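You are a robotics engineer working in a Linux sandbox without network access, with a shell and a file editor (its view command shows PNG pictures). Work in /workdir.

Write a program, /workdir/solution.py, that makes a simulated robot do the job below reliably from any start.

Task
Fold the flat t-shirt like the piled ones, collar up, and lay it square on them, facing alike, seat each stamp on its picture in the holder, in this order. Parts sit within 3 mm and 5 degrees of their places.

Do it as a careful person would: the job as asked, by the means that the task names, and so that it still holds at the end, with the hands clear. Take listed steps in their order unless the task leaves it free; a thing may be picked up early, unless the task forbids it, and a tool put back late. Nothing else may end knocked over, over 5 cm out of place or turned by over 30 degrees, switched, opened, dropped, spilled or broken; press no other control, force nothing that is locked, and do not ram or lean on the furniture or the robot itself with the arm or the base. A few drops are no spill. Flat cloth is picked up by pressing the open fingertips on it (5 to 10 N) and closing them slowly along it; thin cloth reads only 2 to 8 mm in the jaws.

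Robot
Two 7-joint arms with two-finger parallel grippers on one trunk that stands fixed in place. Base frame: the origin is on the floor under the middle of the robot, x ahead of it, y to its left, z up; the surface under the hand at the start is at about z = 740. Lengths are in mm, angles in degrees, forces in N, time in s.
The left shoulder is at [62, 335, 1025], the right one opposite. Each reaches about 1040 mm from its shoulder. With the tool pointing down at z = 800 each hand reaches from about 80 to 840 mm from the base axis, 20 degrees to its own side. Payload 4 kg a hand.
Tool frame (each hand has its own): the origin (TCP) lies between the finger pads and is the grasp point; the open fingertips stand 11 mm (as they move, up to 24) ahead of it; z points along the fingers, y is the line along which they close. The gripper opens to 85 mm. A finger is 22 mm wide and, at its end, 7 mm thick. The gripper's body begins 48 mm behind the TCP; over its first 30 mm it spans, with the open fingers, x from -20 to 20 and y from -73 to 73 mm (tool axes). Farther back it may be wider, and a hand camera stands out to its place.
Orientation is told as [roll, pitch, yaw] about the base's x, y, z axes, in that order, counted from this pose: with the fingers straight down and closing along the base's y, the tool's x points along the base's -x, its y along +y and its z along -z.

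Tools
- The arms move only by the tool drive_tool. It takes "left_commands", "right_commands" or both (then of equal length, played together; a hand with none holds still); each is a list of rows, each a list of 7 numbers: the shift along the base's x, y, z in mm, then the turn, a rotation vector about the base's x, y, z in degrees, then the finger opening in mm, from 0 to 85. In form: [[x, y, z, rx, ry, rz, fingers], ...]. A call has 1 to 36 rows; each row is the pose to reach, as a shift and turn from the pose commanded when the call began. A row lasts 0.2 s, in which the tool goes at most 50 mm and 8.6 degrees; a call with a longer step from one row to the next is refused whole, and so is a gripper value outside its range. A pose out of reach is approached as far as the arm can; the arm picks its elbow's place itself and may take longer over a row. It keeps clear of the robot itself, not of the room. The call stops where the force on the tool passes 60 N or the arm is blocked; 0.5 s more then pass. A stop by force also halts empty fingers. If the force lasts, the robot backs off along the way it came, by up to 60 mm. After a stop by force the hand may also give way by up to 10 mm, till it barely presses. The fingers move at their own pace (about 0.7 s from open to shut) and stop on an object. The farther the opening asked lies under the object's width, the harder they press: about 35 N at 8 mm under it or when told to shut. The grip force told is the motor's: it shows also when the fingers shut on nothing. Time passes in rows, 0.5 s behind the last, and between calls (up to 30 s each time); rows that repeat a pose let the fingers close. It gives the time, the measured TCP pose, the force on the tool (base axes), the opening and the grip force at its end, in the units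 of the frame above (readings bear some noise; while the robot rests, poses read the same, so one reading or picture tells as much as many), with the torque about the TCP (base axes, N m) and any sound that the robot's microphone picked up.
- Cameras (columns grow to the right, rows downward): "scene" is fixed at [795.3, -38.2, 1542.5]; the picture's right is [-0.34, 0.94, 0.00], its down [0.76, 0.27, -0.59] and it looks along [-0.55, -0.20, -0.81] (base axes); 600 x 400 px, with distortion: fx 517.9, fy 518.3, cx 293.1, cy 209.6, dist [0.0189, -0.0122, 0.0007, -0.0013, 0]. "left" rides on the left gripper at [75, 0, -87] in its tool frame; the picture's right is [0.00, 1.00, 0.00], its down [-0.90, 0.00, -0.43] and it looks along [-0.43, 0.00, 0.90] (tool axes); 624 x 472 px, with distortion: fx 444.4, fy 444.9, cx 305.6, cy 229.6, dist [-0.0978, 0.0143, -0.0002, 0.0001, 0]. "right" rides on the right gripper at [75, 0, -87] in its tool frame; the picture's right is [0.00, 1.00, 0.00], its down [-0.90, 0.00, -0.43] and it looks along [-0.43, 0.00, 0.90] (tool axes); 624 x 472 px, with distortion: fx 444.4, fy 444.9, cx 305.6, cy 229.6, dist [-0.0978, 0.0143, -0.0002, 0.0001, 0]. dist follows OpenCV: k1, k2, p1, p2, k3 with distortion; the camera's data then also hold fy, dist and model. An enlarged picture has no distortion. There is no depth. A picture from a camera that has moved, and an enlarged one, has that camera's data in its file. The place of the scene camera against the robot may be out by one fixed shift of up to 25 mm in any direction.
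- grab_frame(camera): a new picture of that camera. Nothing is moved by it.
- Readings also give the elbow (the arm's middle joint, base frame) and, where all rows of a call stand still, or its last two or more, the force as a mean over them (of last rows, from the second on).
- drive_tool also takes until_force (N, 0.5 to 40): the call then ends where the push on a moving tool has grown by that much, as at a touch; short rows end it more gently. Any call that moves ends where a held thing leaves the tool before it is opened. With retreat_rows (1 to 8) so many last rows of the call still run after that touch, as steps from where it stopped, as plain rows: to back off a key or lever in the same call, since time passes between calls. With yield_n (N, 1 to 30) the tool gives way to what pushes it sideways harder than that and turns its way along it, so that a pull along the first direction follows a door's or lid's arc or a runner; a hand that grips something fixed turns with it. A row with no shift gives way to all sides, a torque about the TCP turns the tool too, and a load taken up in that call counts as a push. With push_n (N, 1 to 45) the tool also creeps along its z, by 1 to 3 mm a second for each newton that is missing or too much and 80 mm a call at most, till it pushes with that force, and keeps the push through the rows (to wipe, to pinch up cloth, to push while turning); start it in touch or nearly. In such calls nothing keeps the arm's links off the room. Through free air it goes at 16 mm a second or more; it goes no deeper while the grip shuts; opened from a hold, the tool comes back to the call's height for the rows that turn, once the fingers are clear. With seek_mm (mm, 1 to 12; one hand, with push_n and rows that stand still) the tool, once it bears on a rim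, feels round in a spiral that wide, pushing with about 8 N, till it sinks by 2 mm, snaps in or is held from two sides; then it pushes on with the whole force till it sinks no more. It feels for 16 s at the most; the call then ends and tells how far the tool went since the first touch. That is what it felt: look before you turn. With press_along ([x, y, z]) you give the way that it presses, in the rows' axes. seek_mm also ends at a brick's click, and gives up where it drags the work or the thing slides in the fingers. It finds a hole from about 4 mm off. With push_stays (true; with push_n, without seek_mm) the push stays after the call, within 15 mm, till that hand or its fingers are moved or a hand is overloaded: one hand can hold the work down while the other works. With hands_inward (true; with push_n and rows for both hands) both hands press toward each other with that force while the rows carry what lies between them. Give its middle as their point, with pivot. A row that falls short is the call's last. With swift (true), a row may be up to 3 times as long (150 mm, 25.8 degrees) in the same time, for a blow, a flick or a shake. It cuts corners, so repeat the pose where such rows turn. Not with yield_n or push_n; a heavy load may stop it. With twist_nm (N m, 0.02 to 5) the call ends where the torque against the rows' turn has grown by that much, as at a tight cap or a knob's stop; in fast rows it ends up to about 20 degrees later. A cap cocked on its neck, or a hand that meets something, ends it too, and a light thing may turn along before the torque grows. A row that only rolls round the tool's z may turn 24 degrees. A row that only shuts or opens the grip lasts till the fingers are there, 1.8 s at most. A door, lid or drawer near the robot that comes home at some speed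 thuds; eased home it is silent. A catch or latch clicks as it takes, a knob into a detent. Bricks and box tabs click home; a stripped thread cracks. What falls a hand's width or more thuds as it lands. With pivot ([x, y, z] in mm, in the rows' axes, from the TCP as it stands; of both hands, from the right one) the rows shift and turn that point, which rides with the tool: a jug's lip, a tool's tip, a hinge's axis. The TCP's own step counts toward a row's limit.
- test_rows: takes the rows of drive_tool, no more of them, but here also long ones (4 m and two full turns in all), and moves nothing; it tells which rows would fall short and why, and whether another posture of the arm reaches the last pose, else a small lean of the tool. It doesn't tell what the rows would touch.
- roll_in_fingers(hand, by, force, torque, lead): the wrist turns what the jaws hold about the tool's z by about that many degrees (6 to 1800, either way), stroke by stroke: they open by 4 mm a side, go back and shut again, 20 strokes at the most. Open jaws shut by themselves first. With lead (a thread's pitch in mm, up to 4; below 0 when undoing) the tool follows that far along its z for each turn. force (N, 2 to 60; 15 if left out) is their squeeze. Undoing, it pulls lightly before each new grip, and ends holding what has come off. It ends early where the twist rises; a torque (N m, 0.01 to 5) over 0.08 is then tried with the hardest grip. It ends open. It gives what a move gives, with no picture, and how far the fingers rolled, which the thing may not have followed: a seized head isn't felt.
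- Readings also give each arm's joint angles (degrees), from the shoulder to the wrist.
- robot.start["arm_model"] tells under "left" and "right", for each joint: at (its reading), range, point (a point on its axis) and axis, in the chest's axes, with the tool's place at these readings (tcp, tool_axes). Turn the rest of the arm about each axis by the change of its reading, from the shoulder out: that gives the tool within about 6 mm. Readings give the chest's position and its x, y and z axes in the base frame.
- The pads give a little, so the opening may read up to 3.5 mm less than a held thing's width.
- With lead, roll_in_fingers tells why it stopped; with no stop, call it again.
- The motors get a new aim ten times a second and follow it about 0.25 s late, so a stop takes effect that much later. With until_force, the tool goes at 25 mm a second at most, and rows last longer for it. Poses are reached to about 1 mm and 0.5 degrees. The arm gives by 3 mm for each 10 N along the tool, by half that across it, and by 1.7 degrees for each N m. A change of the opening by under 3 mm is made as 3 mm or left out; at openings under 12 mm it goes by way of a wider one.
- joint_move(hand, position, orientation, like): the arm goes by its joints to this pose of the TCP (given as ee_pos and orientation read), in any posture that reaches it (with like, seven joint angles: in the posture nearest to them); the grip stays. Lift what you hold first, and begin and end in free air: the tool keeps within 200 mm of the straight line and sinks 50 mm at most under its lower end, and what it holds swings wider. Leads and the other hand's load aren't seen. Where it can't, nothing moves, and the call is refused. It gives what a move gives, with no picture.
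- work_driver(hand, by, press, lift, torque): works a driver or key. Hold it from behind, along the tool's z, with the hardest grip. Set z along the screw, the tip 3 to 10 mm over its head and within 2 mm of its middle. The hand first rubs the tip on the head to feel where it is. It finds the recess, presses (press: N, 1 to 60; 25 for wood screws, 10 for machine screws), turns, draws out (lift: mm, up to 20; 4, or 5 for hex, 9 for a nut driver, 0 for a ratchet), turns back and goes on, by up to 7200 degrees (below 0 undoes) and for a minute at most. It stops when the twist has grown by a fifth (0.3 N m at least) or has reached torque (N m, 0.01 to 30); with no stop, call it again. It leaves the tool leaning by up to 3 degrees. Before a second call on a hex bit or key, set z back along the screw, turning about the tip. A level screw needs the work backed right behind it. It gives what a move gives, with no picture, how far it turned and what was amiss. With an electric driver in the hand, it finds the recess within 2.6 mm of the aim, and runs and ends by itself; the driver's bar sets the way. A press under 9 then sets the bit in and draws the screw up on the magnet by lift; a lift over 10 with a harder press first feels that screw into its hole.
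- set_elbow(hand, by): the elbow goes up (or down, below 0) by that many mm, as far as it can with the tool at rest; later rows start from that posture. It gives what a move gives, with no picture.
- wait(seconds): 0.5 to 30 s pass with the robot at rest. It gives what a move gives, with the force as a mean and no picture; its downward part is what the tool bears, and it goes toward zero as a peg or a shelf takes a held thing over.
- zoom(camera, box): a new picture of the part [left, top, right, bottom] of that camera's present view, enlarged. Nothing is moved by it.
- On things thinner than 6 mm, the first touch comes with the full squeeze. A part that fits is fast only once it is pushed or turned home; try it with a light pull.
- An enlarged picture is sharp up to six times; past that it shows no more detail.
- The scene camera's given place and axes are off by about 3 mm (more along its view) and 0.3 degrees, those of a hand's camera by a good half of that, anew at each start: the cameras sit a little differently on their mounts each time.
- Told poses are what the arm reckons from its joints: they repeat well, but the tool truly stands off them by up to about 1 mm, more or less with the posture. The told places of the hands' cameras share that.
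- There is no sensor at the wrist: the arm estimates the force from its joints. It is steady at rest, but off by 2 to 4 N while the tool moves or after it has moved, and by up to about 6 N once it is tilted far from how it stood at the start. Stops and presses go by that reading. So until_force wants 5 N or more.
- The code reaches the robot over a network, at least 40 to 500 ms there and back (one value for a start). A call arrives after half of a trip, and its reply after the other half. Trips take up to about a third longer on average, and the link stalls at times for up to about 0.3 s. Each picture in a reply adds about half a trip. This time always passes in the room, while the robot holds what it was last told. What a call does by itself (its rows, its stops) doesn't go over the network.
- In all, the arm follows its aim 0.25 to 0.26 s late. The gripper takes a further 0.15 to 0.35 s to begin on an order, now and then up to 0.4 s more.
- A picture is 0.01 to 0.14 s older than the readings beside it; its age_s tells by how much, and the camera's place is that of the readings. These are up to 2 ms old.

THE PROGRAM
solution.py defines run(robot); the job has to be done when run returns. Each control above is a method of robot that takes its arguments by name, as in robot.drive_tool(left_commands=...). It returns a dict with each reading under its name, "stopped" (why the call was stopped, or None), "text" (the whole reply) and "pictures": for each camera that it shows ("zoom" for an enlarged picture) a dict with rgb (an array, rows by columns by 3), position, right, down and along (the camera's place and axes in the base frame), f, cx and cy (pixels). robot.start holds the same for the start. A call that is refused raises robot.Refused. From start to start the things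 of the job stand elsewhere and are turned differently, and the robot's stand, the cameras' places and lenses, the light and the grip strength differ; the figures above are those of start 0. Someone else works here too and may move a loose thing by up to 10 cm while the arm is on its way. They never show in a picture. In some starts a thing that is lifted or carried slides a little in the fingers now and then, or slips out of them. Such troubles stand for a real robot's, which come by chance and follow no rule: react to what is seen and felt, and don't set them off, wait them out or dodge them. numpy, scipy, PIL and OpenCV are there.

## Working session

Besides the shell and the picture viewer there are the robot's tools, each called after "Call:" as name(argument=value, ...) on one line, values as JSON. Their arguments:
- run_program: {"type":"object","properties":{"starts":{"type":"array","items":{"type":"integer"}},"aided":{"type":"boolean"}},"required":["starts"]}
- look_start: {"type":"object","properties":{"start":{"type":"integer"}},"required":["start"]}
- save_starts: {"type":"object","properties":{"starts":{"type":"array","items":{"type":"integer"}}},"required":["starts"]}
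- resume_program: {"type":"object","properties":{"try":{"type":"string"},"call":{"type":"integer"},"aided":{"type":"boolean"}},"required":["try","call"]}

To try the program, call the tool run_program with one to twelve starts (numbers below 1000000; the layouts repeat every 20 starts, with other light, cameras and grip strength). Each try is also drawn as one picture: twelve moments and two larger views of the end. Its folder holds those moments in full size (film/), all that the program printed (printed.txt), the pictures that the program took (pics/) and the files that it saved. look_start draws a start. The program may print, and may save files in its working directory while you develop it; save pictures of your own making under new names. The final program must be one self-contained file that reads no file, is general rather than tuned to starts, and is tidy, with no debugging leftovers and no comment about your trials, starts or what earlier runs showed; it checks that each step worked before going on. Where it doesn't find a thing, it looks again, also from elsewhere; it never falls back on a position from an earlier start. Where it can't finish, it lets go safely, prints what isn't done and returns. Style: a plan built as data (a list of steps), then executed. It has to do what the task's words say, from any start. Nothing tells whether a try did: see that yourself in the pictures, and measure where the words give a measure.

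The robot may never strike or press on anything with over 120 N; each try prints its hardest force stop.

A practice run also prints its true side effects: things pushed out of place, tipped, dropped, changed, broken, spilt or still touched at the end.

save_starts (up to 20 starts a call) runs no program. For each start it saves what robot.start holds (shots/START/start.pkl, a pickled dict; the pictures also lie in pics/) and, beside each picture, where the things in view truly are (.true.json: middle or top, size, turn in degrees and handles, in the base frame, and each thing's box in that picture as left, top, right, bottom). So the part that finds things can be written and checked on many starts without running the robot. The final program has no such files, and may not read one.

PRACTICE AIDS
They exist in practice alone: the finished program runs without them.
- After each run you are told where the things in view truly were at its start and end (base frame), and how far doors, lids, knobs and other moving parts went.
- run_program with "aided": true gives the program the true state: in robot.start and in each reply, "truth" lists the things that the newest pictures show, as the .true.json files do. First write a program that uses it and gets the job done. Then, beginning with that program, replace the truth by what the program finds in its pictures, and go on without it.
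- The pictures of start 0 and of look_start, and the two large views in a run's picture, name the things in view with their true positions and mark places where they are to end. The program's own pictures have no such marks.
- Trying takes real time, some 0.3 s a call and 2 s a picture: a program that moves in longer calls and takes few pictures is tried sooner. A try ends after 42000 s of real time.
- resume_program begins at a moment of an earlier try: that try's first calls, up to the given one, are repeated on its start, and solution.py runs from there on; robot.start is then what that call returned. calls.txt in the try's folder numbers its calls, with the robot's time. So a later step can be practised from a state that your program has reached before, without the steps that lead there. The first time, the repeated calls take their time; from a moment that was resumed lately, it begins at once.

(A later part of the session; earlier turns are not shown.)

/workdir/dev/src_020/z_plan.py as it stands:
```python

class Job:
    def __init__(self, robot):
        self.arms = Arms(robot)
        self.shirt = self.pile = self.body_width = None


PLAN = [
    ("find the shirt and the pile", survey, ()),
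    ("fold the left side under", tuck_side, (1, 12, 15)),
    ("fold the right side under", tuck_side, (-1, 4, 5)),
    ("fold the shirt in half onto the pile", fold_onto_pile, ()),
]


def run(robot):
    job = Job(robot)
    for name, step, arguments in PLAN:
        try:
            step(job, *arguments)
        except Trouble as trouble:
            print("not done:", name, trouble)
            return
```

```bash
cd /workdir; cat src/a_base.py src/z_plan.py
```

```text
"""Fold a t-shirt onto its pile, then seat three stamps in their holder.

Lengths are in mm and angles in degrees, in the robot's base frame.
"""
import contextlib
import math
from collections import namedtuple

import cv2
import numpy as np
from scipy import ndimage, optimize
from scipy.spatial.transform import Rotation

HANDS = ("left", "right")
TABLE = 740.0        # height of the table top
FINGERTIP = 24.0     # the shut fingertips stand this far ahead of the TCP
CAMERA_MOUNT = np.array([75.0, 0.0, -87.0])
CAMERA_TILT = 25.0   # with this lean of the tool its camera looks straight down
DOWN = np.diag([-1.0, 1.0, -1.0])
PARK = {"left": np.array([480.0, 200.0, 1080.0]), "right": np.array([450.0, -260.0, 1060.0])}
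POSTURE = {"left": [12, 18, -8, 85, 0, 78, -20], "right": [48, 18, 46, 91, -10, 78, 0]}


class Trouble(Exception):
    """A step cannot be finished."""


# ---------------------------------------------------------------- geometry

Pose = namedtuple("Pose", "place axes opening")


def heading(angle):
    return np.array([math.cos(math.radians(angle)), math.sin(math.radians(angle))])


def bearing(vector):
    return math.degrees(math.atan2(vector[1], vector[0]))


def wrapped(angle, period=360.0):
    return (angle + period / 2) % period - period / 2


def leaning(lean):
    """The rotation that swings downward fingers toward the level vector `lean`, by its length."""
    return Rotation.from_rotvec([lean[1], -lean[0], 0.0], degrees=True).as_matrix()


def tool_axes(yaw, lean=(0.0, 0.0)):
    return leaning(lean) @ Rotation.from_euler("z", yaw, degrees=True).as_matrix() @ DOWN


def attitude(axes):
    """Yaw and lean of tool axes."""
    level = axes[:2, 2]
    lean = level / max(np.linalg.norm(level), 1e-9) * math.degrees(math.acos(np.clip(-axes[2, 2], -1, 1)))
    return np.array([bearing(-(leaning(lean).T @ axes)[:2, 0]), *lean])


def tips_at(point, axes, opening):
    """The pose that has the lowest corner of the fingertips at the height of `point`."""
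    corner = np.array([0.0, 0.0, 11.0 * abs(axes[2, 0])])
    return Pose(np.asarray(point, float) + corner - FINGERTIP * axes[:, 2], axes, opening)


def camera_on(spot, eye, height):
    """The pose that has a hand's camera at `height` over the spot `eye`, looking at `spot`, picture top ahead."""
    aim = np.degrees(np.arctan2(np.subtract(spot, eye), height))
    axes = tool_axes(180, [CAMERA_TILT + aim[0], aim[1]])
    return Pose(np.array([*eye, TABLE + height]) - axes @ CAMERA_MOUNT, axes, 85.0)


class Frame:
    """Level axes: `along` points at the angle, `across` to the left of it."""

    def __init__(self, origin, angle):
        self.origin, self.angle = np.array(origin, float), angle
        self.along, self.across = heading(angle), heading(angle + 90)

    def spot(self, along, across):
        return self.origin + np.multiply.outer(along, self.along) + np.multiply.outer(across, self.across)

    def point(self, along, across, height):
        return np.array([*self.spot(along, across), TABLE + height])

    def local(self, spots):
        return (np.asarray(spots)[..., :2] - self.origin) @ np.array([self.along, self.across]).T


# ---------------------------------------------------------------- the arms

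class Arms:
    """Moves the hands through poses and keeps the latest readings."""

    def __init__(self, robot):
        self.robot, self.readings = robot, robot.start
        self.asked = {hand: 85.0 for hand in HANDS}

    def pose(self, hand):
        turn = Rotation.from_euler("xyz", self.readings[hand + "_orientation"], degrees=True)
        return Pose(np.array(self.readings[hand + "_ee_pos"], float), turn.as_matrix() @ DOWN, self.asked[hand])

    def tips(self, hand):
        pose = self.pose(hand)
        return pose.place + FINGERTIP * pose.axes[:, 2]

    def opening(self, hand):
        return self.readings[hand + "_opening"]

    def picture(self, camera):
        reply = self.robot.grab_frame(camera=camera)
        self.readings = {**self.readings, **reply}
        return reply["pictures"][camera]

    def zoom(self, picture, camera, points):
        """An enlarged picture of the part of `picture` that holds the points."""
        pixels = project(picture, points).reshape(-1, 2)
        corners = np.clip([pixels.min(0), pixels.max(0)], 0, picture["rgb"].shape[1::-1])
        return self.robot.zoom(camera=camera, box=corners.round().astype(int).ravel().tolist())["pictures"]["zoom"]

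    def drive(self, rows, **options):
        """Plays one call of poses for each hand in `rows`; tells why it stopped, or None."""
        commands = {}
        for hand, poses in rows.items():
            start = self.pose(hand)
            commands[hand + "_commands"] = [
                [*(pose.place - start.place).tolist(),
                 *Rotation.from_matrix(pose.axes @ start.axes.T).as_rotvec(degrees=True).tolist(),
                 float(pose.opening)] for pose in poses]
            self.asked[hand] = poses[-1].opening
        self.readings = self.robot.drive_tool(**commands, **options)
        return self.readings["stopped"]

    def rows_through(self, ways, pace):
        hands = [hand for hand in HANDS if any(hand in way for way in ways)]
        last = {hand: self.pose(hand) for hand in hands}
        rows = {hand: [] for hand in hands}
        for way in ways:
            goal = {**last, **way}
            shifts = {hand: goal[hand].place - last[hand].place for hand in hands}
            turns = {hand: wrapped(attitude(goal[hand].axes) - attitude(last[hand].axes)) for hand in hands}
            count = max(1, *(math.ceil(np.linalg.norm(shift) / pace) for shift in shifts.values()),
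                        *(math.ceil(np.linalg.norm(turn) / 7.0) for turn in turns.values()))
            for hand in hands:
                for share in np.arange(1, count + 1) / count:
                    yaw, *lean = attitude(last[hand].axes) + share * turns[hand]
                    rows[hand].append(Pose(last[hand].place + share * shifts[hand], tool_axes(yaw, lean),
                                           goal[hand].opening))
            last = goal
        return rows

    def move(self, *ways, pace=40.0, **options):
        """Goes through the ways, each a dict from hand to pose, at `pace` mm a row; tells why it stopped, or None."""
        rows = self.rows_through(ways, pace)
        count = len(next(iter(rows.values())))
        for first in range(0, count, 36):
            part = {hand: poses[first:first + 36] for hand, poses in rows.items()}
            stopped = self.drive(part, **options)
            if stopped:
                return stopped
            if any(self.miss(hand, poses[-1]) > 12 for hand, poses in part.items()):
                return "a hand fell short of its aim"
        return None

    def miss(self, hand, pose):
        return np.linalg.norm(self.pose(hand).place - pose.place)

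    def go(self, *ways, pace=40.0):
        """A move that has to arrive."""
        stopped = self.move(*ways, pace=pace)
        if stopped:
            raise Trouble("a move ended early: " + stopped)

    def shifted(self, hand, shift, opening=None):
        pose = self.pose(hand)
        return Pose(pose.place + shift, pose.axes, pose.opening if opening is None else opening)

    def set_fingers(self, hands, openings, **options):
        """Takes the fingers through the openings while the hands stand still."""
        return self.drive({hand: [self.shifted(hand, 0.0, opening) for opening in openings] for hand in hands},
                          **options)

    def take_posture(self):
        """Brings the hands away from the wall, then turns the cameras outward and the elbows to the room."""
        self.go({hand: Pose(PARK[hand], self.pose(hand).axes, 85.0) for hand in HANDS})
        for hand in HANDS:
            self.readings = self.robot.joint_move(hand=hand, position=PARK[hand].tolist(), orientation=[0, 0, 180],
                                                  like=POSTURE[hand])

    def rise(self):
        """Raises hands that are low straight up, clear of all that lies on the table."""
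        rises = {hand: TABLE + 180 - self.tips(hand)[2] for hand in HANDS}
        if max(rises.values()) > 0:
            self.move({hand: self.shifted(hand, [0, 0, rise]) for hand, rise in rises.items() if rise > 0}, pace=25)

    def let_go(self):
        """Lowers shut hands till what they hold is borne, opens them and raises them."""
        shut = [hand for hand in HANDS if self.asked[hand] < 40]
        if shut:
            drop = min(self.tips(hand)[2] for hand in shut) - TABLE - 8
            if drop > 0:
                self.move({hand: self.shifted(hand, [0, 0, -drop]) for hand in shut}, pace=5, until_force=6)
            self.set_fingers(shut, [max(self.opening(hand) for hand in shut) + 15])
        self.rise()

    def park(self):
        self.rise()
        self.go({hand: Pose(PARK[hand], tool_axes(250), 85.0) for hand in HANDS})


# ---------------------------------------------------------------- pictures

def project(picture, points):
    """Columns and rows at which points show in a picture; far outside it for points out of view."""
    offset = np.asarray(points, float) - picture["position"]
    depth = np.maximum(offset @ picture["along"], 1e-6)
    x, y = offset @ picture["right"] / depth, offset @ picture["down"] / depth
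    k1, k2, p1, p2, k3 = picture.get("dist", np.zeros(5))
    r2 = x * x + y * y
    gain = 1 + r2 * (k1 + r2 * (k2 + r2 * k3))
    column = picture["f"] * (x * gain + 2 * p1 * x * y + p2 * (r2 + 2 * x * x)) + picture["cx"]
    row = picture.get("fy", picture["f"]) * (y * gain + p1 * (r2 + 2 * y * y) + 2 * p2 * x * y) + picture["cy"]
    return np.where((r2 < 1.5)[..., None], np.stack([column, row], -1), -1e4)


def back_project(picture, pixels, height):
    """The spots, at a height over the table, that pixels show."""
    lens = np.array([[picture["f"], 0, picture["cx"]], [0, picture.get("fy", picture["f"]), picture["cy"]], [0, 0, 1]])
    flat = cv2.undistortPoints(np.array(pixels, float).reshape(-1, 1, 2), lens,
                               np.array(picture.get("dist", np.zeros(5)), float)).reshape(-1, 2)
    rays = flat[:, :1] * picture["right"] + flat[:, 1:] * picture["down"] + picture["along"]
    return (picture["position"] + rays * (TABLE + height - picture["position"][2]) / rays[:, 2:])[:, :2]


def sample(picture, layer, points):
    """Values of a picture-sized layer at an array of points; zero out of view."""
    return ndimage.map_coordinates(layer, np.moveaxis(project(picture, points), -1, 0)[::-1], order=1)


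Colours = namedtuple("Colours", "yellow warm lit hidden")


def colours(picture, blur=1.0):
    """How much yellower and warmer than the table each pixel is, and which ones the open black fingers hide."""
    red, green, blue = (cv2.GaussianBlur(picture["rgb"].astype(np.float32), (0, 0), blur) + 4).transpose(2, 0, 1)
    yellow, warm = (2 * green - red - blue) / green, (red - blue) / green
    bright = np.maximum(np.maximum(red, green), blue)
    lit = bright > 0.3 * np.percentile(bright, 90)
    table = lit & (yellow < 0.22) & (np.abs(warm - 0.1) < 0.4)
    if table.sum() > 500:
        yellow, warm = yellow - np.median(yellow[table]), warm - np.median(warm[table])
    rows, columns = np.indices(lit.shape) / np.reshape(lit.shape, (2, 1, 1))
    fingers = (rows > 0.58) & (np.abs(columns - 0.5) > 0.22)
    labels, _ = ndimage.label(ndimage.binary_opening(fingers & ~lit & (np.abs(warm) < 0.35), iterations=3))
    hidden = np.isin(labels, labels[-1][labels[-1] > 0])
    return Colours(yellow, warm, lit, hidden)


Blob = namedtuple("Blob", "rim area middle whole")


def blobs(picture, mask, hidden, height, least_area):
    """The patches of a mask as seen at a height over the table, largest first."""
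    unseen = ndimage.binary_dilation(np.pad(hidden[1:-1, 1:-1], 1, constant_values=True), iterations=4)
    found = []
    for contour in cv2.findContours(mask.astype(np.uint8), cv2.RETR_EXTERNAL, cv2.CHAIN_APPROX_NONE)[0]:
        if len(contour) < 30:
            continue
        rim = back_project(picture, contour, height)
        moments = cv2.moments(rim.astype(np.float32))
        if moments["m00"] > least_area:
            middle = np.array([moments["m10"], moments["m01"]]) / moments["m00"]
            found.append(Blob(rim, moments["m00"], middle, not unseen[contour[:, 0, 1], contour[:, 0, 0]].any()))
    return sorted(found, key=lambda blob: -blob.area)


def edge_angle(rim, reach=8):
    """The angle, within 45 degrees of the x axis, that most of a rim runs along or across."""
    chords = np.roll(rim, -reach, 0) - np.roll(rim, reach, 0)
    angles = np.degrees(np.arctan2(chords[:, 1], chords[:, 0]))
    trials = np.arange(-45, 45, 0.25)
    votes = np.exp(-(wrapped(angles[:, None] - trials, 90) / 5) ** 2).sum(0)
    return float(trials[votes.argmax()])



# ---------------------------------------------------------------- the plan

class Job:
    """The arms, and what has been seen of the things."""

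    def __init__(self, robot):
        self.arms = Arms(robot)
        self.shirt = self.body_width = self.pile = self.pockets = None
        self.shirt_stayed = False   # whether two looks in a row showed the shirt in the same place


def clear_hands(job):
    job.arms.park()


PLAN = [
    ("find the pile and the shirt", survey, ()),
    ("fold the shirt's left side under", tuck_side, (1,)),
    ("fold the shirt's right side under", tuck_side, (-1,)),
    ("fold the shirt in half onto the pile", fold_onto_pile, ()),
    ("check the shirt on the pile", check_pile, ()),
    ("read the pictures in the holder", read_holder, ()),
    ("find the stamps", find_stamps, ()),
    ("seat the stamp of the right pocket", seat_stamp, (0,)),
    ("seat the stamp of the middle pocket", seat_stamp, (1,)),
    ("seat the stamp of the left pocket", seat_stamp, (2,)),
    ("take the hands clear", clear_hands, ()),
]


def run(robot):
    job = Job(robot)
    for index, (name, step, arguments) in enumerate(PLAN):
        try:
            step(job, *arguments)
        except (Trouble, robot.Refused) as trouble:
            print("stopped, since", trouble)
            print("not done:", "; ".join(name for name, _, _ in PLAN[index:]))
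            with contextlib.suppress(robot.Refused):
                job.arms.let_go()
            return
        print("done:", name)
```

```bash
cd /workdir; cat src/c_stamps.py
```

```text
# ---------------------------------------------------------------- seeing stamps

STAMP_SIDE, STAMP_TOP = 45.0, 19.0   # side of a stamp's pictured top, and its height over the table
LABEL_SIDE, LABEL_TOP = 40.0, 7.5    # the same for the picture on a pocket's floor
SEATED_TOP = LABEL_TOP + STAMP_TOP
HOLDER_TOP, HOLDER_SIDES, POCKET_PITCH = 15.0, (68.0, 192.0), 62.0
PATCH = np.stack(np.meshgrid(*[np.linspace(-0.41, 0.41, 75)] * 2, indexing="ij"), -1)
FIT_RANGE = np.array([8.0, 8.0, 45.0, 15.0, 30.0, 30.0])
TILT_COST = 0.015
SURE = 0.8                           # a drawing is recognised from this correlation on


class Face(namedtuple("Face", "x y height angle pitch roll", defaults=[0.0, 0.0])):
    """Where a square picture lies: its middle, the way its top points, and its tilts."""

    @property
    def spot(self):
        return np.array([self.x, self.y])

    @property
    def place(self):
        return np.array([self.x, self.y, TABLE + self.height])

    @property
    def axes(self):
        return Rotation.from_euler("ZYX", self[3:], degrees=True).as_matrix()

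    @property
    def tilt(self):
        return math.hypot(self.pitch, self.roll)

    def points(self, offsets):
        return self.place + np.asarray(offsets) @ self.axes[:, :2].T

    def seen_at(self, height, picture):
        """The level face at a known height on the same line of sight."""
        x, y = back_project(picture, project(picture, self.place), height)[0]
        return Face(x, y, height, self.angle)


def ink(picture, place):
    """How much darker than its ground each pixel is, for fine lines as far off as `place`."""
    scale = picture["f"] / max((place - picture["position"]) @ picture["along"], 80.0)
    grey = cv2.GaussianBlur(picture["rgb"][..., :2].mean(-1).astype(np.float32), (0, 0), 0.6) + 4
    brush = cv2.getStructuringElement(cv2.MORPH_ELLIPSE, (2 * round(2.5 * scale) + 1,) * 2)
    return cv2.GaussianBlur(1 - grey / cv2.morphologyEx(grey, cv2.MORPH_CLOSE, brush), (0, 0), 0.7 * scale)


def standard(values):
    values = values - values.mean()
    return (values / max(np.linalg.norm(values), 1e-9)).ravel()


def search(picture, layer, drawing, side, near, reach, turn):
    """The face, within about `reach` and `turn` of the face `near`, that looks most like a drawing."""
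    size = 37
    pitch = np.ptp(PATCH) * side / (size - 1)
    template = cv2.resize(drawing, (size, size), interpolation=cv2.INTER_AREA)
    half = round(reach / pitch) + size
    steps = np.arange(-half, half + 1) * pitch
    field = sample(picture, layer, near.points(np.stack(np.meshgrid(steps, steps, indexing="ij"), -1)))
    field += np.random.default_rng(0).normal(0, 0.1 * template.std(), field.shape).astype(np.float32)
    found = []
    for angle in np.arange(-turn, turn + 1, 6.0):
        turned = cv2.warpAffine(field, cv2.getRotationMatrix2D((half, half), -angle, 1), field.shape,
                                borderMode=cv2.BORDER_REFLECT)
        _, score, _, (column, row) = cv2.minMaxLoc(cv2.matchTemplate(turned, template, cv2.TM_CCOEFF_NORMED))
        face = near._replace(angle=near.angle + angle)
        x, y, _ = face.points((np.array([row, column]) + size // 2 - half) * pitch)
        found.append((score, face._replace(x=x, y=y)))
    return max(found)[1]


def locate(picture, drawing, side, near, reach, turn, blind=False):
    """Finds a drawing on a square of the given side, apart from the `blind` pixels; None if it is not there."""
    layer = np.where(blind, 0, ink(picture, near.place))
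    rough = search(picture, layer, drawing, side, near, reach, turn)
    u, v = PATCH[..., 0], PATCH[..., 1]
    shadings = [np.ones_like(drawing)] + [drawing * shade for shade in (1, u, v, u * u, u * v, v * v)]
    basis = np.linalg.qr(np.stack([shading.ravel() for shading in shadings], 1))[0]

    def face(figures):
        """The figures shift the face across the line of sight and along it, turn it and tilt it."""
        x, y, nearer, *turns = (figures - 1) * FIT_RANGE
        place = rough.place + [x, y, 0]
        sight = picture["position"] - place
        return Face(*(place + sight / sight[2] * nearer - [0, 0, TABLE]), *np.add(rough[3:], turns))

    def misfit(figures):
        """What the drawing, however it is shaded, leaves unexplained; a tilt has to earn its place."""
        seen = standard(sample(picture, layer, face(figures).points(PATCH * side)))
        return np.concatenate([seen - basis @ (basis.T @ seen), TILT_COST * (figures[4:] - 1) * FIT_RANGE[4:]])
    fit = optimize.least_squares(misfit, np.ones(6), diff_step=5e-3, bounds=(0, 2), max_nfev=30)
    SCORES.append(round(float(1 - fit.cost), 2))
    return face(fit.x) if 1 - fit.cost > SURE else None

SCORES = []


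def blue_mask(picture):
    """The pixels that are much bluer than the grey ones."""
    red, _, blue = (cv2.GaussianBlur(picture["rgb"].astype(np.float32), (0, 0), 0.8) + 4).transpose(2, 0, 1)
    ratio = blue / red
    grey = ratio[(ratio > 0.6) & (ratio < 1.25)]
    return ndimage.binary_opening(ratio > max(1.12, 1.42 * np.median(grey) if grey.size else 0), iterations=1)


class Pocket:
    """A pocket of the holder, with the drawing on its floor and where its stamp was last seen."""

    def __init__(self, label, drawing):
        self.label, self.drawing, self.stamp, self.filled = label, drawing, None, False


def find_holder(job, offset=(15, 25)):
    """The holder's frame, which points across it and away from the robot, with a picture from `offset` beside it."""
    arms = job.arms
    spots = [job.pile.frame.spot(job.pile.length + 90, 0.0), (600, -300), (760, -300), (620, -80), (380, -120)]
    for spot in spots:
        for _ in range(3):
            eye = np.clip(np.add(spot, offset), [480, -360], [800, 0])
            arms.move({"right": camera_on(eye - [60, 25], eye, 280)})
            picture = arms.picture("right")
            found = blobs(picture, blue_mask(picture), colours(picture).hidden, HOLDER_TOP, 1500)
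            if not found:
                break
            spot, sides, angle = cv2.minAreaRect(found[0].rim.astype(np.float32))
            fits = np.abs(np.subtract(sorted(sides), HOLDER_SIDES)).max() < 12
            if fits and found[0].whole and np.linalg.norm(spot - eye) < np.linalg.norm(offset) + 50:
                return Frame(spot, wrapped(angle + 90 * (sides[0] > sides[1]), 180)), picture
    raise Trouble("the holder is not to be seen")


def read_holder(job):
    """Takes the drawing on the floor of each pocket from an enlarged picture."""
    for offset in ((15, 25), (45, 10), (-5, 45), (45, 50)):
        frame, picture = find_holder(job, offset)
        picture = job.arms.zoom(picture, "right", [frame.point(along, across, HOLDER_TOP)
                                                   for along in (-45, 45) for across in (-108, 108)])
        blue = blue_mask(picture)
        holes = ndimage.binary_opening(ndimage.binary_fill_holes(blue) & ~blue, iterations=5)
        spots = sorted((blob.middle for blob in blobs(picture, holes, np.zeros_like(blue), LABEL_TOP, 900)),
                       key=lambda spot: frame.local(spot)[1])
        if len(spots) == 3:
            scale = np.linalg.norm(spots[2] - spots[0]) / (2 * POCKET_PITCH)
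            labels = [Face(*spot, LABEL_TOP, bearing(spots[2] - spots[0]) - 90) for spot in spots]
            layer = ink(picture, labels[1].place)
            job.pockets = [Pocket(label, sample(picture, layer, label.points(PATCH * LABEL_SIDE * scale)))
                           for label in labels]
            return
    raise Trouble("the holder's pictures cannot be read")


def follow_holder(job):
    frame, _ = find_holder(job)
    for index, pocket in enumerate(job.pockets):
        pocket.label = Face(*frame.spot(0.0, (index - 1) * POCKET_PITCH), LABEL_TOP, frame.angle)
        if pocket.filled:
            pocket.stamp = pocket.label._replace(height=SEATED_TOP)


def find_stamps(job):
    """Looks over the table till it has seen every stamp that is not seated yet."""
    arms = job.arms
    missing = [pocket for pocket in job.pockets if not pocket.filled]
    beside = job.pile.frame.spot(job.pile.length / 2 + 20, 185.0)
    for shift in ((0, 0), (200, 0), (200, -130), (-80, 30), (0, 170), (220, 170)):
        eye = np.clip(beside + shift + [60, 0], [440, -320], [800, 20])
        arms.move({"right": camera_on(eye - [80, 0], eye, 380)})
        picture = arms.picture("right")
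        middle, cloth = Face(*(eye - [80, 0]), STAMP_TOP, 0.0), cloth_pixels(picture)
        for pocket in list(missing):
            face = locate(picture, pocket.drawing, STAMP_SIDE, middle, 260, 180, cloth | label_pixels(picture, pocket))
            if face:
                pocket.stamp = face.seen_at(STAMP_TOP, picture)
                missing.remove(pocket)
        if not missing:
            return
    raise Trouble("a stamp is not to be seen")


def label_pixels(picture, pocket):
    """The pixels of a pocket's own picture, which must not be taken for its stamp."""
    pixels = np.zeros(picture["rgb"].shape[:2], np.uint8)
    corners = pocket.label.points(np.array([(1, 1), (1, -1), (-1, -1), (-1, 1)]) * LABEL_SIDE / 2)
    outline = project(picture, corners)
    if outline.min() > -1000:
        cv2.fillConvexPoly(pixels, outline.round().astype(np.int32), 1)
    seen = colours(picture)
    return (pixels > 0) & (pixels.any() and np.median(seen.warm[pixels > 0]) < 0.08)


def cloth_pixels(picture):
    return ndimage.binary_opening(ndimage.binary_closing(cloth_mask(colours(picture)), iterations=3), iterations=8)


# ---------------------------------------------------------------- handling stamps

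STAMP_OPENING = 57.0   # of the fingers round a stamp
STAMP_GRIP = 36.0      # opening asked to hold one
STAMP_REACH = 22.0     # at a stamp's width the fingertips stand this far ahead of the TCP
GRIP_DEPTH = 12.0      # they reach this far down its sides
LOOK_RISE = 55.0       # height of the fingertips over a face that is measured
CARRY_RISE = 36.0      # height of a carried stamp's foot over the table
SHOULDER = np.array([62.0, -335.0])
WRIST = 310.0          # the wrist lies this far behind the TCP
WRIST_ROOM = 280.0     # nearer to the shoulder than this, it makes the elbow swing out to the wall
MOST_TURN = 34.0       # the wrist follows a stamp that is turned this far to the left


def over_face(face, rise, opening=STAMP_OPENING):
    """The right hand's pose with its fingertips `rise` over a face, closing from its top to its bottom."""
    axes = face.axes @ tool_axes(270)
    return {"right": Pose(face.place + [0, 0, rise] - STAMP_REACH * axes[:, 2], axes, opening)}


def room(job, spots, height=0.0, but=None):
    """The least distance from the spots to the pile, the holder and the stamps, as far as they stand over `height`."""
    pile, label = job.pile, job.pockets[1].label
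    boxes = [(Frame(pile.middle, pile.frame.angle), (pile.length, pile.width(40, 170)), 2 * PILE_TOP),
             (Frame(label.spot, label.angle), HOLDER_SIDES, HOLDER_TOP)]
    boxes += [(Frame(pocket.stamp.spot, pocket.stamp.angle), (STAMP_SIDE, STAMP_SIDE), pocket.stamp.height)
              for pocket in job.pockets if pocket is not but]
    return min((np.linalg.norm(np.maximum(np.abs(frame.local(spots)) - np.divide(sides, 2), 0), axis=-1).min()
                for frame, sides, top in boxes if top > height), default=np.inf)


def finger_room(job, pocket, grasp):
    fingers = grasp.points([(side * (STAMP_OPENING / 2 + 4), edge) for side in (-1, 1) for edge in (-11, 0, 11)])
    return room(job, fingers, grasp.height - GRIP_DEPTH + 3, pocket)


def best_grasp(job, pocket):
    """The stamp's face, turned by quarters and rolled about the closing line as the arm and the fingers need it."""
    stamp = pocket.stamp
    angle = (stamp.angle - MOST_TURN) % 90 + MOST_TURN - 90

    def cost(grasp):
        pose = over_face(grasp, 0)["right"]
        wrist = np.linalg.norm((pose.place - WRIST * pose.axes[:, 2])[:2] - SHOULDER)
        left_over = min(abs(wrapped(stamp.angle - grasp.angle + end)) for end in (0, -90))
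        return (30 * max(7 - finger_room(job, pocket, grasp), 0) + 3 * max(WRIST_ROOM - wrist, 0)
                + abs(grasp.roll) + left_over / 3 + abs(grasp.angle - angle) / 9)
    return min((Face(*stamp[:3], angle + turn, 0.0, roll) for turn in (0, -90) for roll in range(-24, 25, 6)), key=cost)


def hover(arms, face):
    """Comes to the place from which faces are measured, on a way above all that lies on the table."""
    pose, goal = arms.pose("right"), over_face(face, LOOK_RISE)["right"]
    if np.linalg.norm(pose.place[:2] - face.spot) > 70 or abs(wrapped(attitude(pose.axes)[0] - 270 - face.angle)) > 30:
        level = max(TABLE + 150, goal.place[2])
        arms.go({"right": Pose(np.array([*pose.place[:2], max(level, pose.place[2])]), pose.axes, STAMP_OPENING)},
                {"right": goal._replace(place=np.array([*goal.place[:2], level]))}, {"right": goal})
    else:
        arms.go({"right": goal}, pace=25)


def measure(arms, drawing, side, face, view, height):
    """A face measured from over the face `view`, or None; it is set level at `height` if it shows about so.

    Stamps and pockets are all measured from the same place of the camera, so that its errors cancel.
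    """
    hover(arms, view)
    picture = arms.picture("right")
    seen = locate(picture, drawing, side, face, 20, 24, cloth_pixels(picture))
    LOG("measure", seen and np.round(seen, 1), SCORES[-1])
    if seen and seen.tilt < 3.5 and abs(seen.height - height) < 9:
        return seen.seen_at(height, picture)
    return seen


def agrees(face, other, distance, angle):
    return np.linalg.norm(face.place - other.place) < distance and abs(wrapped(face.angle - other.angle)) < angle


def measure_pocket(job, pocket):
    for _ in range(5):
        before = pocket.label
        label = measure(job.arms, pocket.drawing, LABEL_SIDE, before, before, LABEL_TOP)
        if label is None or label.height != LABEL_TOP:
            follow_holder(job)
            continue
        pocket.label = label
        if agrees(label, before, 6, 5):
            return
    raise Trouble("the pocket's picture is not to be seen")


def measure_stamp(job, pocket):
    for _ in range(6):
        before = pocket.stamp
        height = STAMP_TOP if room(job, before.spot, but=pocket) > 0 else SEATED_TOP
        stamp = measure(job.arms, pocket.drawing, STAMP_SIDE, before, best_grasp(job, pocket), height)
        if stamp is None:
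            find_stamps(job)
            continue
        pocket.stamp = stamp
        if agrees(stamp, before, 6, 5):
            return
    raise Trouble("the stamp is not to be seen from close by")


def is_seated(pocket):
    """Whether the stamp lies level on its pocket's floor, in its place and turned like the picture there."""
    return pocket.stamp.tilt == 0 and agrees(pocket.stamp, pocket.label._replace(height=SEATED_TOP), 4.0, 4.5)


def is_handy(job, pocket):
    """Whether the stamp lies flat on the table so that the upright hand can take it as it has to be seated."""
    grasp = best_grasp(job, pocket)
    return (pocket.stamp.height == STAMP_TOP and grasp.roll == 0 and abs(wrapped(grasp.angle - pocket.stamp.angle)) < 1
            and abs(pocket.stamp.angle) < 60)


def holds_stamp(arms):
    return arms.asked["right"] == STAMP_GRIP and abs(arms.opening("right") - STAMP_SIDE) < 4


def grip_stamp(arms, grasp):
    arms.go(over_face(grasp, 18), pace=20)
    if arms.move(over_face(grasp, -GRIP_DEPTH), pace=10, until_force=8):
        arms.go({"right": arms.shifted("right", [0, 0, 3])})
        if arms.tips("right")[2] > grasp.place[2] - 4:
            raise Trouble("the fingers met something beside the stamp")
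    arms.set_fingers(["right"], [STAMP_GRIP])
    if not holds_stamp(arms):
        raise Trouble("the fingers missed the stamp")


def set_down(job, pocket, grasp):
    """Sets a stamp that is still held on a free spot, turned toward its pocket's way, and raises the open hand."""
    arms = job.arms
    if holds_stamp(arms):
        tips, angle = arms.tips("right"), pocket.stamp.angle - grasp.angle
        spots = [job.pile.middle + [ahead, aside] for ahead in range(-40, 241, 20) for aside in range(180, 361, 20)]
        spot = min((spot for spot in spots if spot[0] > 380 and room(job, spot, but=pocket) > 55),
                   key=lambda spot: np.linalg.norm(spot - tips[:2]))
        goal = Face(*spot, STAMP_TOP, min((0, -90), key=lambda end: abs(wrapped(angle + end))), 0.0, grasp.roll)
        way = np.linspace(tips[:2], spot, 30)
        foot = next(foot for foot in range(20, 200, 5) if room(job, way, foot - 12, pocket) > 34)
        level = max(goal.place[2] + foot - GRIP_DEPTH, tips[2] + 15)
        if not arms.move({"right": arms.shifted("right", [0, 0, level - tips[2]])},
                         over_face(goal, level - goal.place[2], STAMP_GRIP), pace=25):
            arms.move(over_face(goal, -GRIP_DEPTH - 3, STAMP_GRIP), pace=5, until_force=8)
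            pocket.stamp = Face(*spot, STAMP_TOP, wrapped(angle + goal.angle))
    arms.set_fingers(["right"], [STAMP_OPENING])
    arms.move({"right": arms.shifted("right", [0, 0, 45])}, pace=20)


def rigid(place, axes):
    return np.vstack([np.column_stack([axes, place]), [0, 0, 0, 1]])


class Hold:
    """How a stamp sits in the right hand's fingers."""

    def __init__(self, arms, drawing, stamp):
        """Takes the first view of it, while it still stands on the table and the fingers have centred it."""
        self.arms, self.slid, self.first = arms, 0.0, arms.picture("right")
        seen = locate(self.first, drawing, STAMP_SIDE, stamp, 8, 6)
        if seen is None:
            raise Trouble("another thing is in the fingers")
        closing = heading(stamp.angle)
        self.top = Face(*(stamp.spot + (seen.spot - stamp.spot) @ closing * closing), STAMP_TOP, stamp.angle)
        self.in_tool = np.linalg.inv(self.tool()) @ rigid(self.top.place, self.top.axes)

    def tool(self):
        return rigid(*self.arms.pose("right")[:2])

    def views(self, picture, slides):
        """What a picture shows at the stamp's top, had it slid down by these lengths."""
        layer = ink({**self.first, "rgb": picture["rgb"]}, self.top.place)
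        points = self.top.points(PATCH * STAMP_SIDE)
        return np.array([standard(sample(self.first, layer, points - [0, 0, slide])) for slide in slides])

    def look(self):
        """Measures how far the stamp has slid down between the fingers, and gives the picture."""
        picture = self.arms.picture("right")
        slides = np.arange(-2, GRIP_DEPTH, 0.2)
        scores = self.views(picture, slides) @ self.views(self.first, [0.0])[0]
        LOG("hold %.1f %.2f" % (slides[scores.argmax()], scores.max()))
        if scores.max() < 0.7 or not holds_stamp(self.arms):
            raise Trouble("the stamp has slipped")
        self.slid = slides[scores.argmax()]
        return picture

    def putting(self, face, foot):
        """The hand's pose that holds the stamp level over a face, with its foot at a height over the table."""
        goal = rigid(face._replace(height=foot + STAMP_TOP + self.slid).place, face.axes) @ np.linalg.inv(self.in_tool)
        return {"right": Pose(goal[:3, 3], goal[:3, :3], STAMP_GRIP)}

    def foot(self):
        return (self.tool() @ self.in_tool)[2, 3] - self.slid - STAMP_TOP - TABLE


def holder_in_place(picture, label):
    """Whether the rim beside a pocket, which a held stamp leaves in view, is where it was measured."""
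    blue = blue_mask(picture).astype(np.float32)
    rim = label._replace(height=HOLDER_TOP)
    inside = sample(picture, blue, rim.points([(along, 29) for along in (-30, -15, 0, 15, 30)]))
    outside = sample(picture, blue, rim.points([(-39, 29), (39, 29)]))
    return inside.min() > 0.5 > outside.max()


def carry_stamp(job, pocket, hold):
    """Carries the stamp low, and round the pile, to just over its pocket."""
    arms, stamp, label, pile = job.arms, pocket.stamp, pocket.label, job.pile.frame
    along, across = pile.local(stamp.spot)
    ways = [stamp]
    if along < job.pile.length + 50:
        across = max(across, job.pile.width(40, 170) / 2 + 65)
        ways += [Face(*pile.spot(along, across), 0.0, (stamp.angle + label.angle) / 2),
                 Face(*pile.spot(pile.local(label.spot)[0], across), 0.0, label.angle)]
    arms.go(*(hold.putting(way, CARRY_RISE) for way in (*ways, label)), pace=25)
    for foot in (HOLDER_TOP + 12, HOLDER_TOP + 4):
        picture = hold.look()
        arms.go(hold.putting(label, foot), pace=10)
    if not holder_in_place(picture, label):
        raise Trouble("the holder has moved")


def insert_stamp(job, pocket, hold):
    arms = job.arms
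    stop = arms.move(hold.putting(pocket.label, LABEL_TOP - 3), pace=3, until_force=8)
    LOG("insert", round(hold.foot(), 1), (stop or "")[:60])
    if hold.foot() > LABEL_TOP + 2.5:
        arms.set_fingers(["right"], [STAMP_GRIP] * 3, push_n=10, seek_mm=4)
        LOG("seek", round(hold.foot(), 1), arms.readings["text"][:300])
    if hold.foot() > HOLDER_TOP - 3:
        raise Trouble("the stamp does not go into its pocket")
    arms.go({"right": arms.shifted("right", [0, 0, 2 if stop else 4])})
    arms.set_fingers(["right"], [STAMP_OPENING])
    pocket.stamp = pocket.label._replace(height=SEATED_TOP)


def seat_stamp(job, index):
    """Takes a stamp to its pocket, or first to a better spot, and looks anew each time till it is seen to sit there."""
    pocket = job.pockets[index]
    for _ in range(10):
        measure_stamp(job, pocket)
        pocket.filled = is_seated(pocket)
        if pocket.filled:
            return
        if is_handy(job, pocket):
            measure_pocket(job, pocket)
            measure_stamp(job, pocket)
        grasp = best_grasp(job, pocket)
        LOG("grasp", np.round(grasp), is_handy(job, pocket))
        try:
            grip_stamp(job.arms, grasp)
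            if is_handy(job, pocket):
                hold = Hold(job.arms, pocket.drawing, pocket.stamp)
                carry_stamp(job, pocket, hold)
                insert_stamp(job, pocket, hold)
        except Trouble as trouble:
            print("trying again:", trouble)
        set_down(job, pocket, grasp)
    raise Trouble("the stamp could not be seated")
```

```bash
cd /workdir; cat src/b_cloth.py
```

```text
# ---------------------------------------------------------------- seeing cloth

PILE_TOP = 40.0      # height of the pile over the table
PILE_RIM = 32.0      # height at which its outline shows
LAID_RIM = 54.0      # the same for a shirt laid on it


class Outline:
    """A shirt from above, flat or folded, in a frame at the middle of its near edge that points to the collar."""

    def __init__(self, blob):
        self.middle = blob.middle
        rough = Frame(blob.middle, edge_angle(blob.rim))
        self.trace(blob.rim, Frame(rough.spot(rough.local(blob.rim)[:, 0].min(), 0.0), rough.angle))
        body = np.arange(0.12 * self.length, min(0.8 * self.length, 225))
        centres = (self.edge(1, body) + self.edge(-1, body)) / 2
        slope, offset = np.polyfit(body, centres, 1)
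        near = np.median(self.near(offset + np.arange(-60, 60)))
        self.trace(blob.rim, Frame(self.frame.spot(near, offset + slope * near),
                                   self.frame.angle + math.degrees(math.atan(slope))))
        self.collar = self.find_collar()

    def trace(self, rim, frame):
        self.frame, self.rim = frame, frame.local(rim)
        self.length = self.rim[:, 0].max()

    def extreme(self, axis, sign, places):
        """The rim's outermost coordinate along an axis, at places on the other axis."""
        near = np.abs(self.rim[:, 1 - axis] - np.asarray(places, float)[..., None]) < 1.6
        values = np.where(near, sign * self.rim[:, axis], -np.inf).max(-1)
        return sign * np.where(np.isfinite(values), values, 0.0)

    def edge(self, side, along):
        return self.extreme(1, side, along)

    def near(self, across):
        return self.extreme(0, -1, across)

    def far(self, across):
        return self.extreme(0, 1, across)

    def width(self, first, last):
        along = np.arange(first, last)
        return float(np.median(self.edge(1, along) - self.edge(-1, along)))

    def find_collar(self):
        """How far across the collar's middle lies: it is a notch between two peaks in the far edge."""
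        across = np.arange(-160, 161)
        far = ndimage.gaussian_filter1d(self.far(across), 1.5)
        middles = np.arange(70, len(across) - 70)
        peaks = np.max([far[middles - half] + far[middles + half] for half in range(46, 62)], 0) / 2
        return float(across[middles[peaks.argmax()]])

    def __str__(self):
        return "%.0f x %.0f mm at %.0f, %.0f, turned %.1f degrees" % (
            self.length, np.ptp(self.rim[:, 1]), *self.frame.spot(self.length / 2, 0.0), self.frame.angle)


def cloth_mask(seen):
    return ndimage.binary_opening((seen.yellow > 0.16) & (seen.warm > 0.3) & ~seen.hidden, iterations=2)


def cloth_blobs(picture, height):
    seen = colours(picture)
    return blobs(picture, cloth_mask(seen), seen.hidden, height, 6000)


def overlook(hand, spot):
    """A hand's pose for a view of the table round a spot, clear of the trunk, the wall and the other hand."""
    if hand == "left":
        eye = np.clip(spot, [400, 0], [680, 320])
        return camera_on(eye, eye, 570)
    eye = np.clip(np.add(spot, [100, 0]), [470, -320], [720, 0])
    return camera_on(np.clip(np.subtract(spot, [15, 0]), eye - [150, 110], eye + [0, 110]), eye, 430)


def find_cloth(arms, hand, spots, height, fits):
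    """Looks at the spots in turn, and again at any cloth that the picture cuts, till a whole one fits."""
    for spot in spots:
        for _ in range(3):
            arms.move({hand: overlook(hand, spot)})
            found = sorted(cloth_blobs(arms.picture(hand), height), key=lambda blob: np.linalg.norm(blob.middle - spot))
            for blob in found:
                if blob.whole and fits(blob):
                    return Outline(blob)
            cut = [blob for blob in found if not blob.whole and np.linalg.norm(blob.middle - spot) < 250]
            if not cut:
                break
            spot = cut[0].middle - [25, 0]
    return None


def look_at_shirt(job):
    spots = [(520, 100), (620, 120), (440, 220)]
    if job.shirt:
        spots.insert(0, job.shirt.frame.spot(0.45 * job.shirt.length, 0.0))
    job.arms.go({"right": overlook("right", job.pile.middle)})
    shirt = find_cloth(job.arms, "left", spots, 5.0, lambda blob: blob.area > 45000 and np.ptp(blob.rim[:, 0]) > 300)
    if shirt is None:
        raise Trouble("the shirt is not to be seen lying open")
    job.shirt_stayed = job.shirt is not None and np.linalg.norm(shirt.middle - job.shirt.middle) < 4
    job.shirt = shirt
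    LOG("shirt:", job.shirt)


def look_at_pile(job, height=PILE_RIM):
    spots = [(400, -310), (560, -310), (400, -150)]
    if job.pile:
        spots.insert(0, job.pile.middle)
    pile = find_cloth(job.arms, "right", spots, height,
                      lambda blob: blob.area > 25000 and np.ptp(blob.rim, axis=0).max() < 340)
    if pile is None:
        raise Trouble("the pile is not to be seen")
    job.pile = pile
    LOG("pile:", pile)


def lies_as_seen(arms, hand, shirt):
    """Whether, near the fingers, a hand's camera shows no table inside the shirt's outline and no cloth outside."""
    picture = arms.picture(hand)
    seen = colours(picture)
    pixels = np.argwhere((seen.lit & ~seen.hidden)[::12, ::12]) * 12
    spots = back_project(picture, pixels[:, ::-1], 8.0)
    near = np.linalg.norm(spots - arms.tips(hand)[:2], axis=1) < 130
    rim, pixels = shirt.rim[::4].astype(np.float32), tuple(pixels[near].T)
    depth = np.array([cv2.pointPolygonTest(rim, tuple(spot), True) for spot in shirt.frame.local(spots[near])])
    wrong = (cloth_mask(seen)[pixels] & (depth < -12)) | ((seen.warm[pixels] < 0.22) & (depth > 12))
    LOG("as seen", hand, "%.3f" % wrong.mean())
    return wrong.sum() <= 0.04 * wrong.size


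def survey(job):
    """Turns both cameras to the table, well clear of the wall, and finds the pile and the shirt."""
    job.arms.take_posture()
    look_at_pile(job)
    look_at_shirt(job)
    job.body_width = job.shirt.width(30, 200)


# ---------------------------------------------------------------- folding

TUCK_UP = [(15, 70), (55, 130), (115, 172), (175, 180)]   # way of the fold line: inward, and height
TUCK_DOWN = [(150, 150), (60, 62), (30, 35)]
PINCH_LEAN = {"left": 24.0, "right": 2.0}    # of the hands side by side, so that they keep clear of each other
CARRY_LEAN = {"left": 36.0, "right": 2.0}
TUNE = dict(spread={1: (-7, -4), -1: (1, 7)}, half=60, gather=14, open=80, far={1: 1.0, -1: 1.0})


def pinch(job, spots, axes, opening, least):
    """Presses the open fingertips on the shirt at the spots and closes them along it, on at least so much cloth."""
    arms = job.arms

    def over(height):
        return {hand: tips_at([*spots[hand], TABLE + height], axes[hand], opening) for hand in HANDS}
    arms.go(over(90), over(35))
    if not job.shirt_stayed and not all(lies_as_seen(arms, hand, job.shirt) for hand in HANDS):
        raise Trouble("the shirt has moved")
    arms.go(over(5), pace=10)
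    arms.set_fingers(HANDS, [opening, *np.linspace(opening, 0, round(opening / 13) + 1)], push_n=7)
    if min(arms.opening(hand) for hand in HANDS) < least:
        raise Trouble("the pinch holds too little cloth")


def fold_line(job, side, hem_width):
    """The ends of a side's fold line in the shirt's frame; `hem_width` is the width with that side still open."""
    shirt, half = job.shirt, job.pile.width(40, 170) / 2 - 3
    flap = job.body_width / 2 - half + TUNE["spread"][side][0]
    hem = np.median(shirt.edge(-side, np.arange(15, 60))) + side * (hem_width - flap)
    shoulder = shirt.collar + side * (half - TUNE["spread"][side][1])
    top = max(shirt.far(shoulder + side * 15), shirt.far(shoulder - side * 15) - 15)
    return np.array([[np.clip(shirt.near(hem), -6, 6) + 18, hem], [top - 22, shoulder]])


def is_tucked(shirt, side, ends):
    """Whether a side's edge runs straight and near to its fold line."""
    along = np.arange(*ends[:, 0])
    beyond = side * (shirt.edge(side, along) - np.interp(along, *ends.T))
    LOG("tucked %.0f %.0f" % (beyond.max(), beyond.max() - np.median(beyond)))
    return beyond.max() < min(45, np.median(beyond) + 22)


def swing_under(job, side, ends):
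    """Lifts the shirt by a fold line till the side hangs, and lays it down again with the side beneath."""
    arms = job.arms
    spots = dict(zip(("right", "left"), job.shirt.frame.spot(*ends.T)))
    line = Frame(spots["right"], bearing(spots["left"] - spots["right"]))
    axes = {"right": tool_axes(180 + line.angle), "left": tool_axes(180 + line.angle, 22 * line.along)}
    pinch(job, spots, axes, 42, 1.5)
    held = {hand: line.local(arms.tips(hand))[0] for hand in HANDS}
    held["left"] += 2

    def at(inward, height, opening=0.0):
        return {hand: tips_at(line.point(held[hand], -side * inward * TUNE["far"][side], height), axes[hand], opening) for hand in HANDS}
    arms.move(*(at(*way) for way in TUCK_UP), pace=28)
    arms.go(*(at(*way) for way in TUCK_DOWN), pace=25)
    arms.go(at(-2, 10), pace=15)
    arms.set_fingers(HANDS, [20])
    arms.go(at(-6, 40, 20), pace=15)
    arms.go(at(-6, 200, 20))


def tuck_side(job, side):
    """Folds a side of the shirt under, and looks anew each time till it is seen to lie folded."""
    hem_width = job.shirt.width(15, 60)
    for _ in range(4):
        try:
            swing_under(job, side, fold_line(job, side, hem_width))
        except Trouble as trouble:
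            print("trying again:", trouble)
            job.arms.let_go()
        look_at_shirt(job)
        if is_tucked(job.shirt, side, fold_line(job, side, hem_width)):
            return
    raise Trouble("the side does not stay folded")


def side_by_side(frame, hand, pitch=0.0, roll=0.0):
    """Axes of a hand on a line across the frame; `roll` goes from 0 at the pinch to 1 for the carry."""
    lean = PINCH_LEAN[hand] + roll * (CARRY_LEAN[hand] - PINCH_LEAN[hand])
    return leaning(pitch * frame.along) @ tool_axes(270 + frame.angle, -lean * frame.across)


def pinch_middle(job):
    """Pinches the folded strip through all its layers on its middle line, and gives that line's frame."""
    arms = job.arms
    for least in (5.5, 5.5, 3.0, 3.0):
        look_at_pile(job)
        strip, fold = job.shirt, job.shirt.length / 2 - 5
        near_fold = np.arange(fold - 20, fold + 20)
        centre = np.median(strip.edge(1, near_fold) + strip.edge(-1, near_fold)) / 2
        line = Frame(strip.frame.spot(fold, centre), strip.frame.angle)
        axes = {hand: side_by_side(line, hand) for hand in HANDS}
        arms.go({"left": Pose(line.point(0, 170, 300), axes["left"], 60),
                 "right": Pose(line.point(-60, -200, 300), axes["right"], 60)})
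        try:
            pinch(job, {"left": line.spot(0.0, TUNE["half"]), "right": line.spot(0.0, -TUNE["half"])}, axes, TUNE["open"], least)
            return line
        except Trouble as trouble:
            print("trying again:", trouble)
        arms.let_go()
        arms.park()
        look_at_shirt(job)
    raise Trouble("the folded strip cannot be picked up")


def fold_onto_pile(job):
    """Lifts the strip by its middle line, so that it hangs in half, and lays it on the pile, collar end first.

    While it hangs the hands draw together, or the sleeves' weight would swing the sides open.
    """
    arms = job.arms
    source = pinch_middle(job)
    target = Frame(job.pile.frame.spot(job.pile.length / 2 - 105, 0.0), job.pile.frame.angle)
    held = {hand: source.local(arms.tips(hand))[1] for hand in HANDS}

    def at(frame, along, height, pitch, gather, roll=1.0, opening=0.0):
        return {hand: tips_at(frame.point(along, held[hand] - np.sign(held[hand]) * gather * TUNE["gather"], height),
                              side_by_side(frame, hand, pitch, roll), opening) for hand in HANDS}
    arms.go(at(source, 0, 130, 10, 0.7, roll=0.8), at(source, 0, 270, 20, 1), pace=25)
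    arms.go(at(target, 260, 270, 28, 1), pace=35)
    arms.go(at(target, 260, PILE_TOP + 202, 28, 1), at(target, 197, PILE_TOP + 148, 18, 1),
            at(target, 118, PILE_TOP + 82, 2, 0.5), pace=20)
    arms.go(at(target, 36, PILE_TOP + 22, -16, 0), pace=18)
    if min(arms.opening(hand) for hand in HANDS) < 1.5:
        raise Trouble("the shirt has slipped from the fingers")
    arms.set_fingers(HANDS, [26])
    arms.go(at(target, 29, PILE_TOP + 60, -16, 0, opening=26), pace=15)
    arms.go(at(target, 80, PILE_TOP + 190, -8, 0, opening=26))
    arms.park()


def check_pile(job):
    """Compares the laid shirt's outline and collar with the pile as it was."""
    before = job.pile
    look_at_pile(job, LAID_RIM)
    top = job.pile
    rim = before.frame.local(top.frame.spot(*top.rim.T))
    edges = np.abs([rim.min(0) - before.rim.min(0), rim.max(0) - before.rim.max(0)]).max()
    size = np.abs(np.ptp(rim, axis=0) - np.ptp(before.rim, axis=0)).max()
    print("laid shirt: edges within %.0f mm and size within %.0f mm of the pile's, collar %.0f mm off its middle"
          % (edges, size, abs(top.collar)))
    if edges > 60:
        raise Trouble("the shirt does not lie folded on the pile")
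    if max(edges, size, abs(top.collar)) > 25:
        print("not done: the shirt is not quite square on the pile")
```

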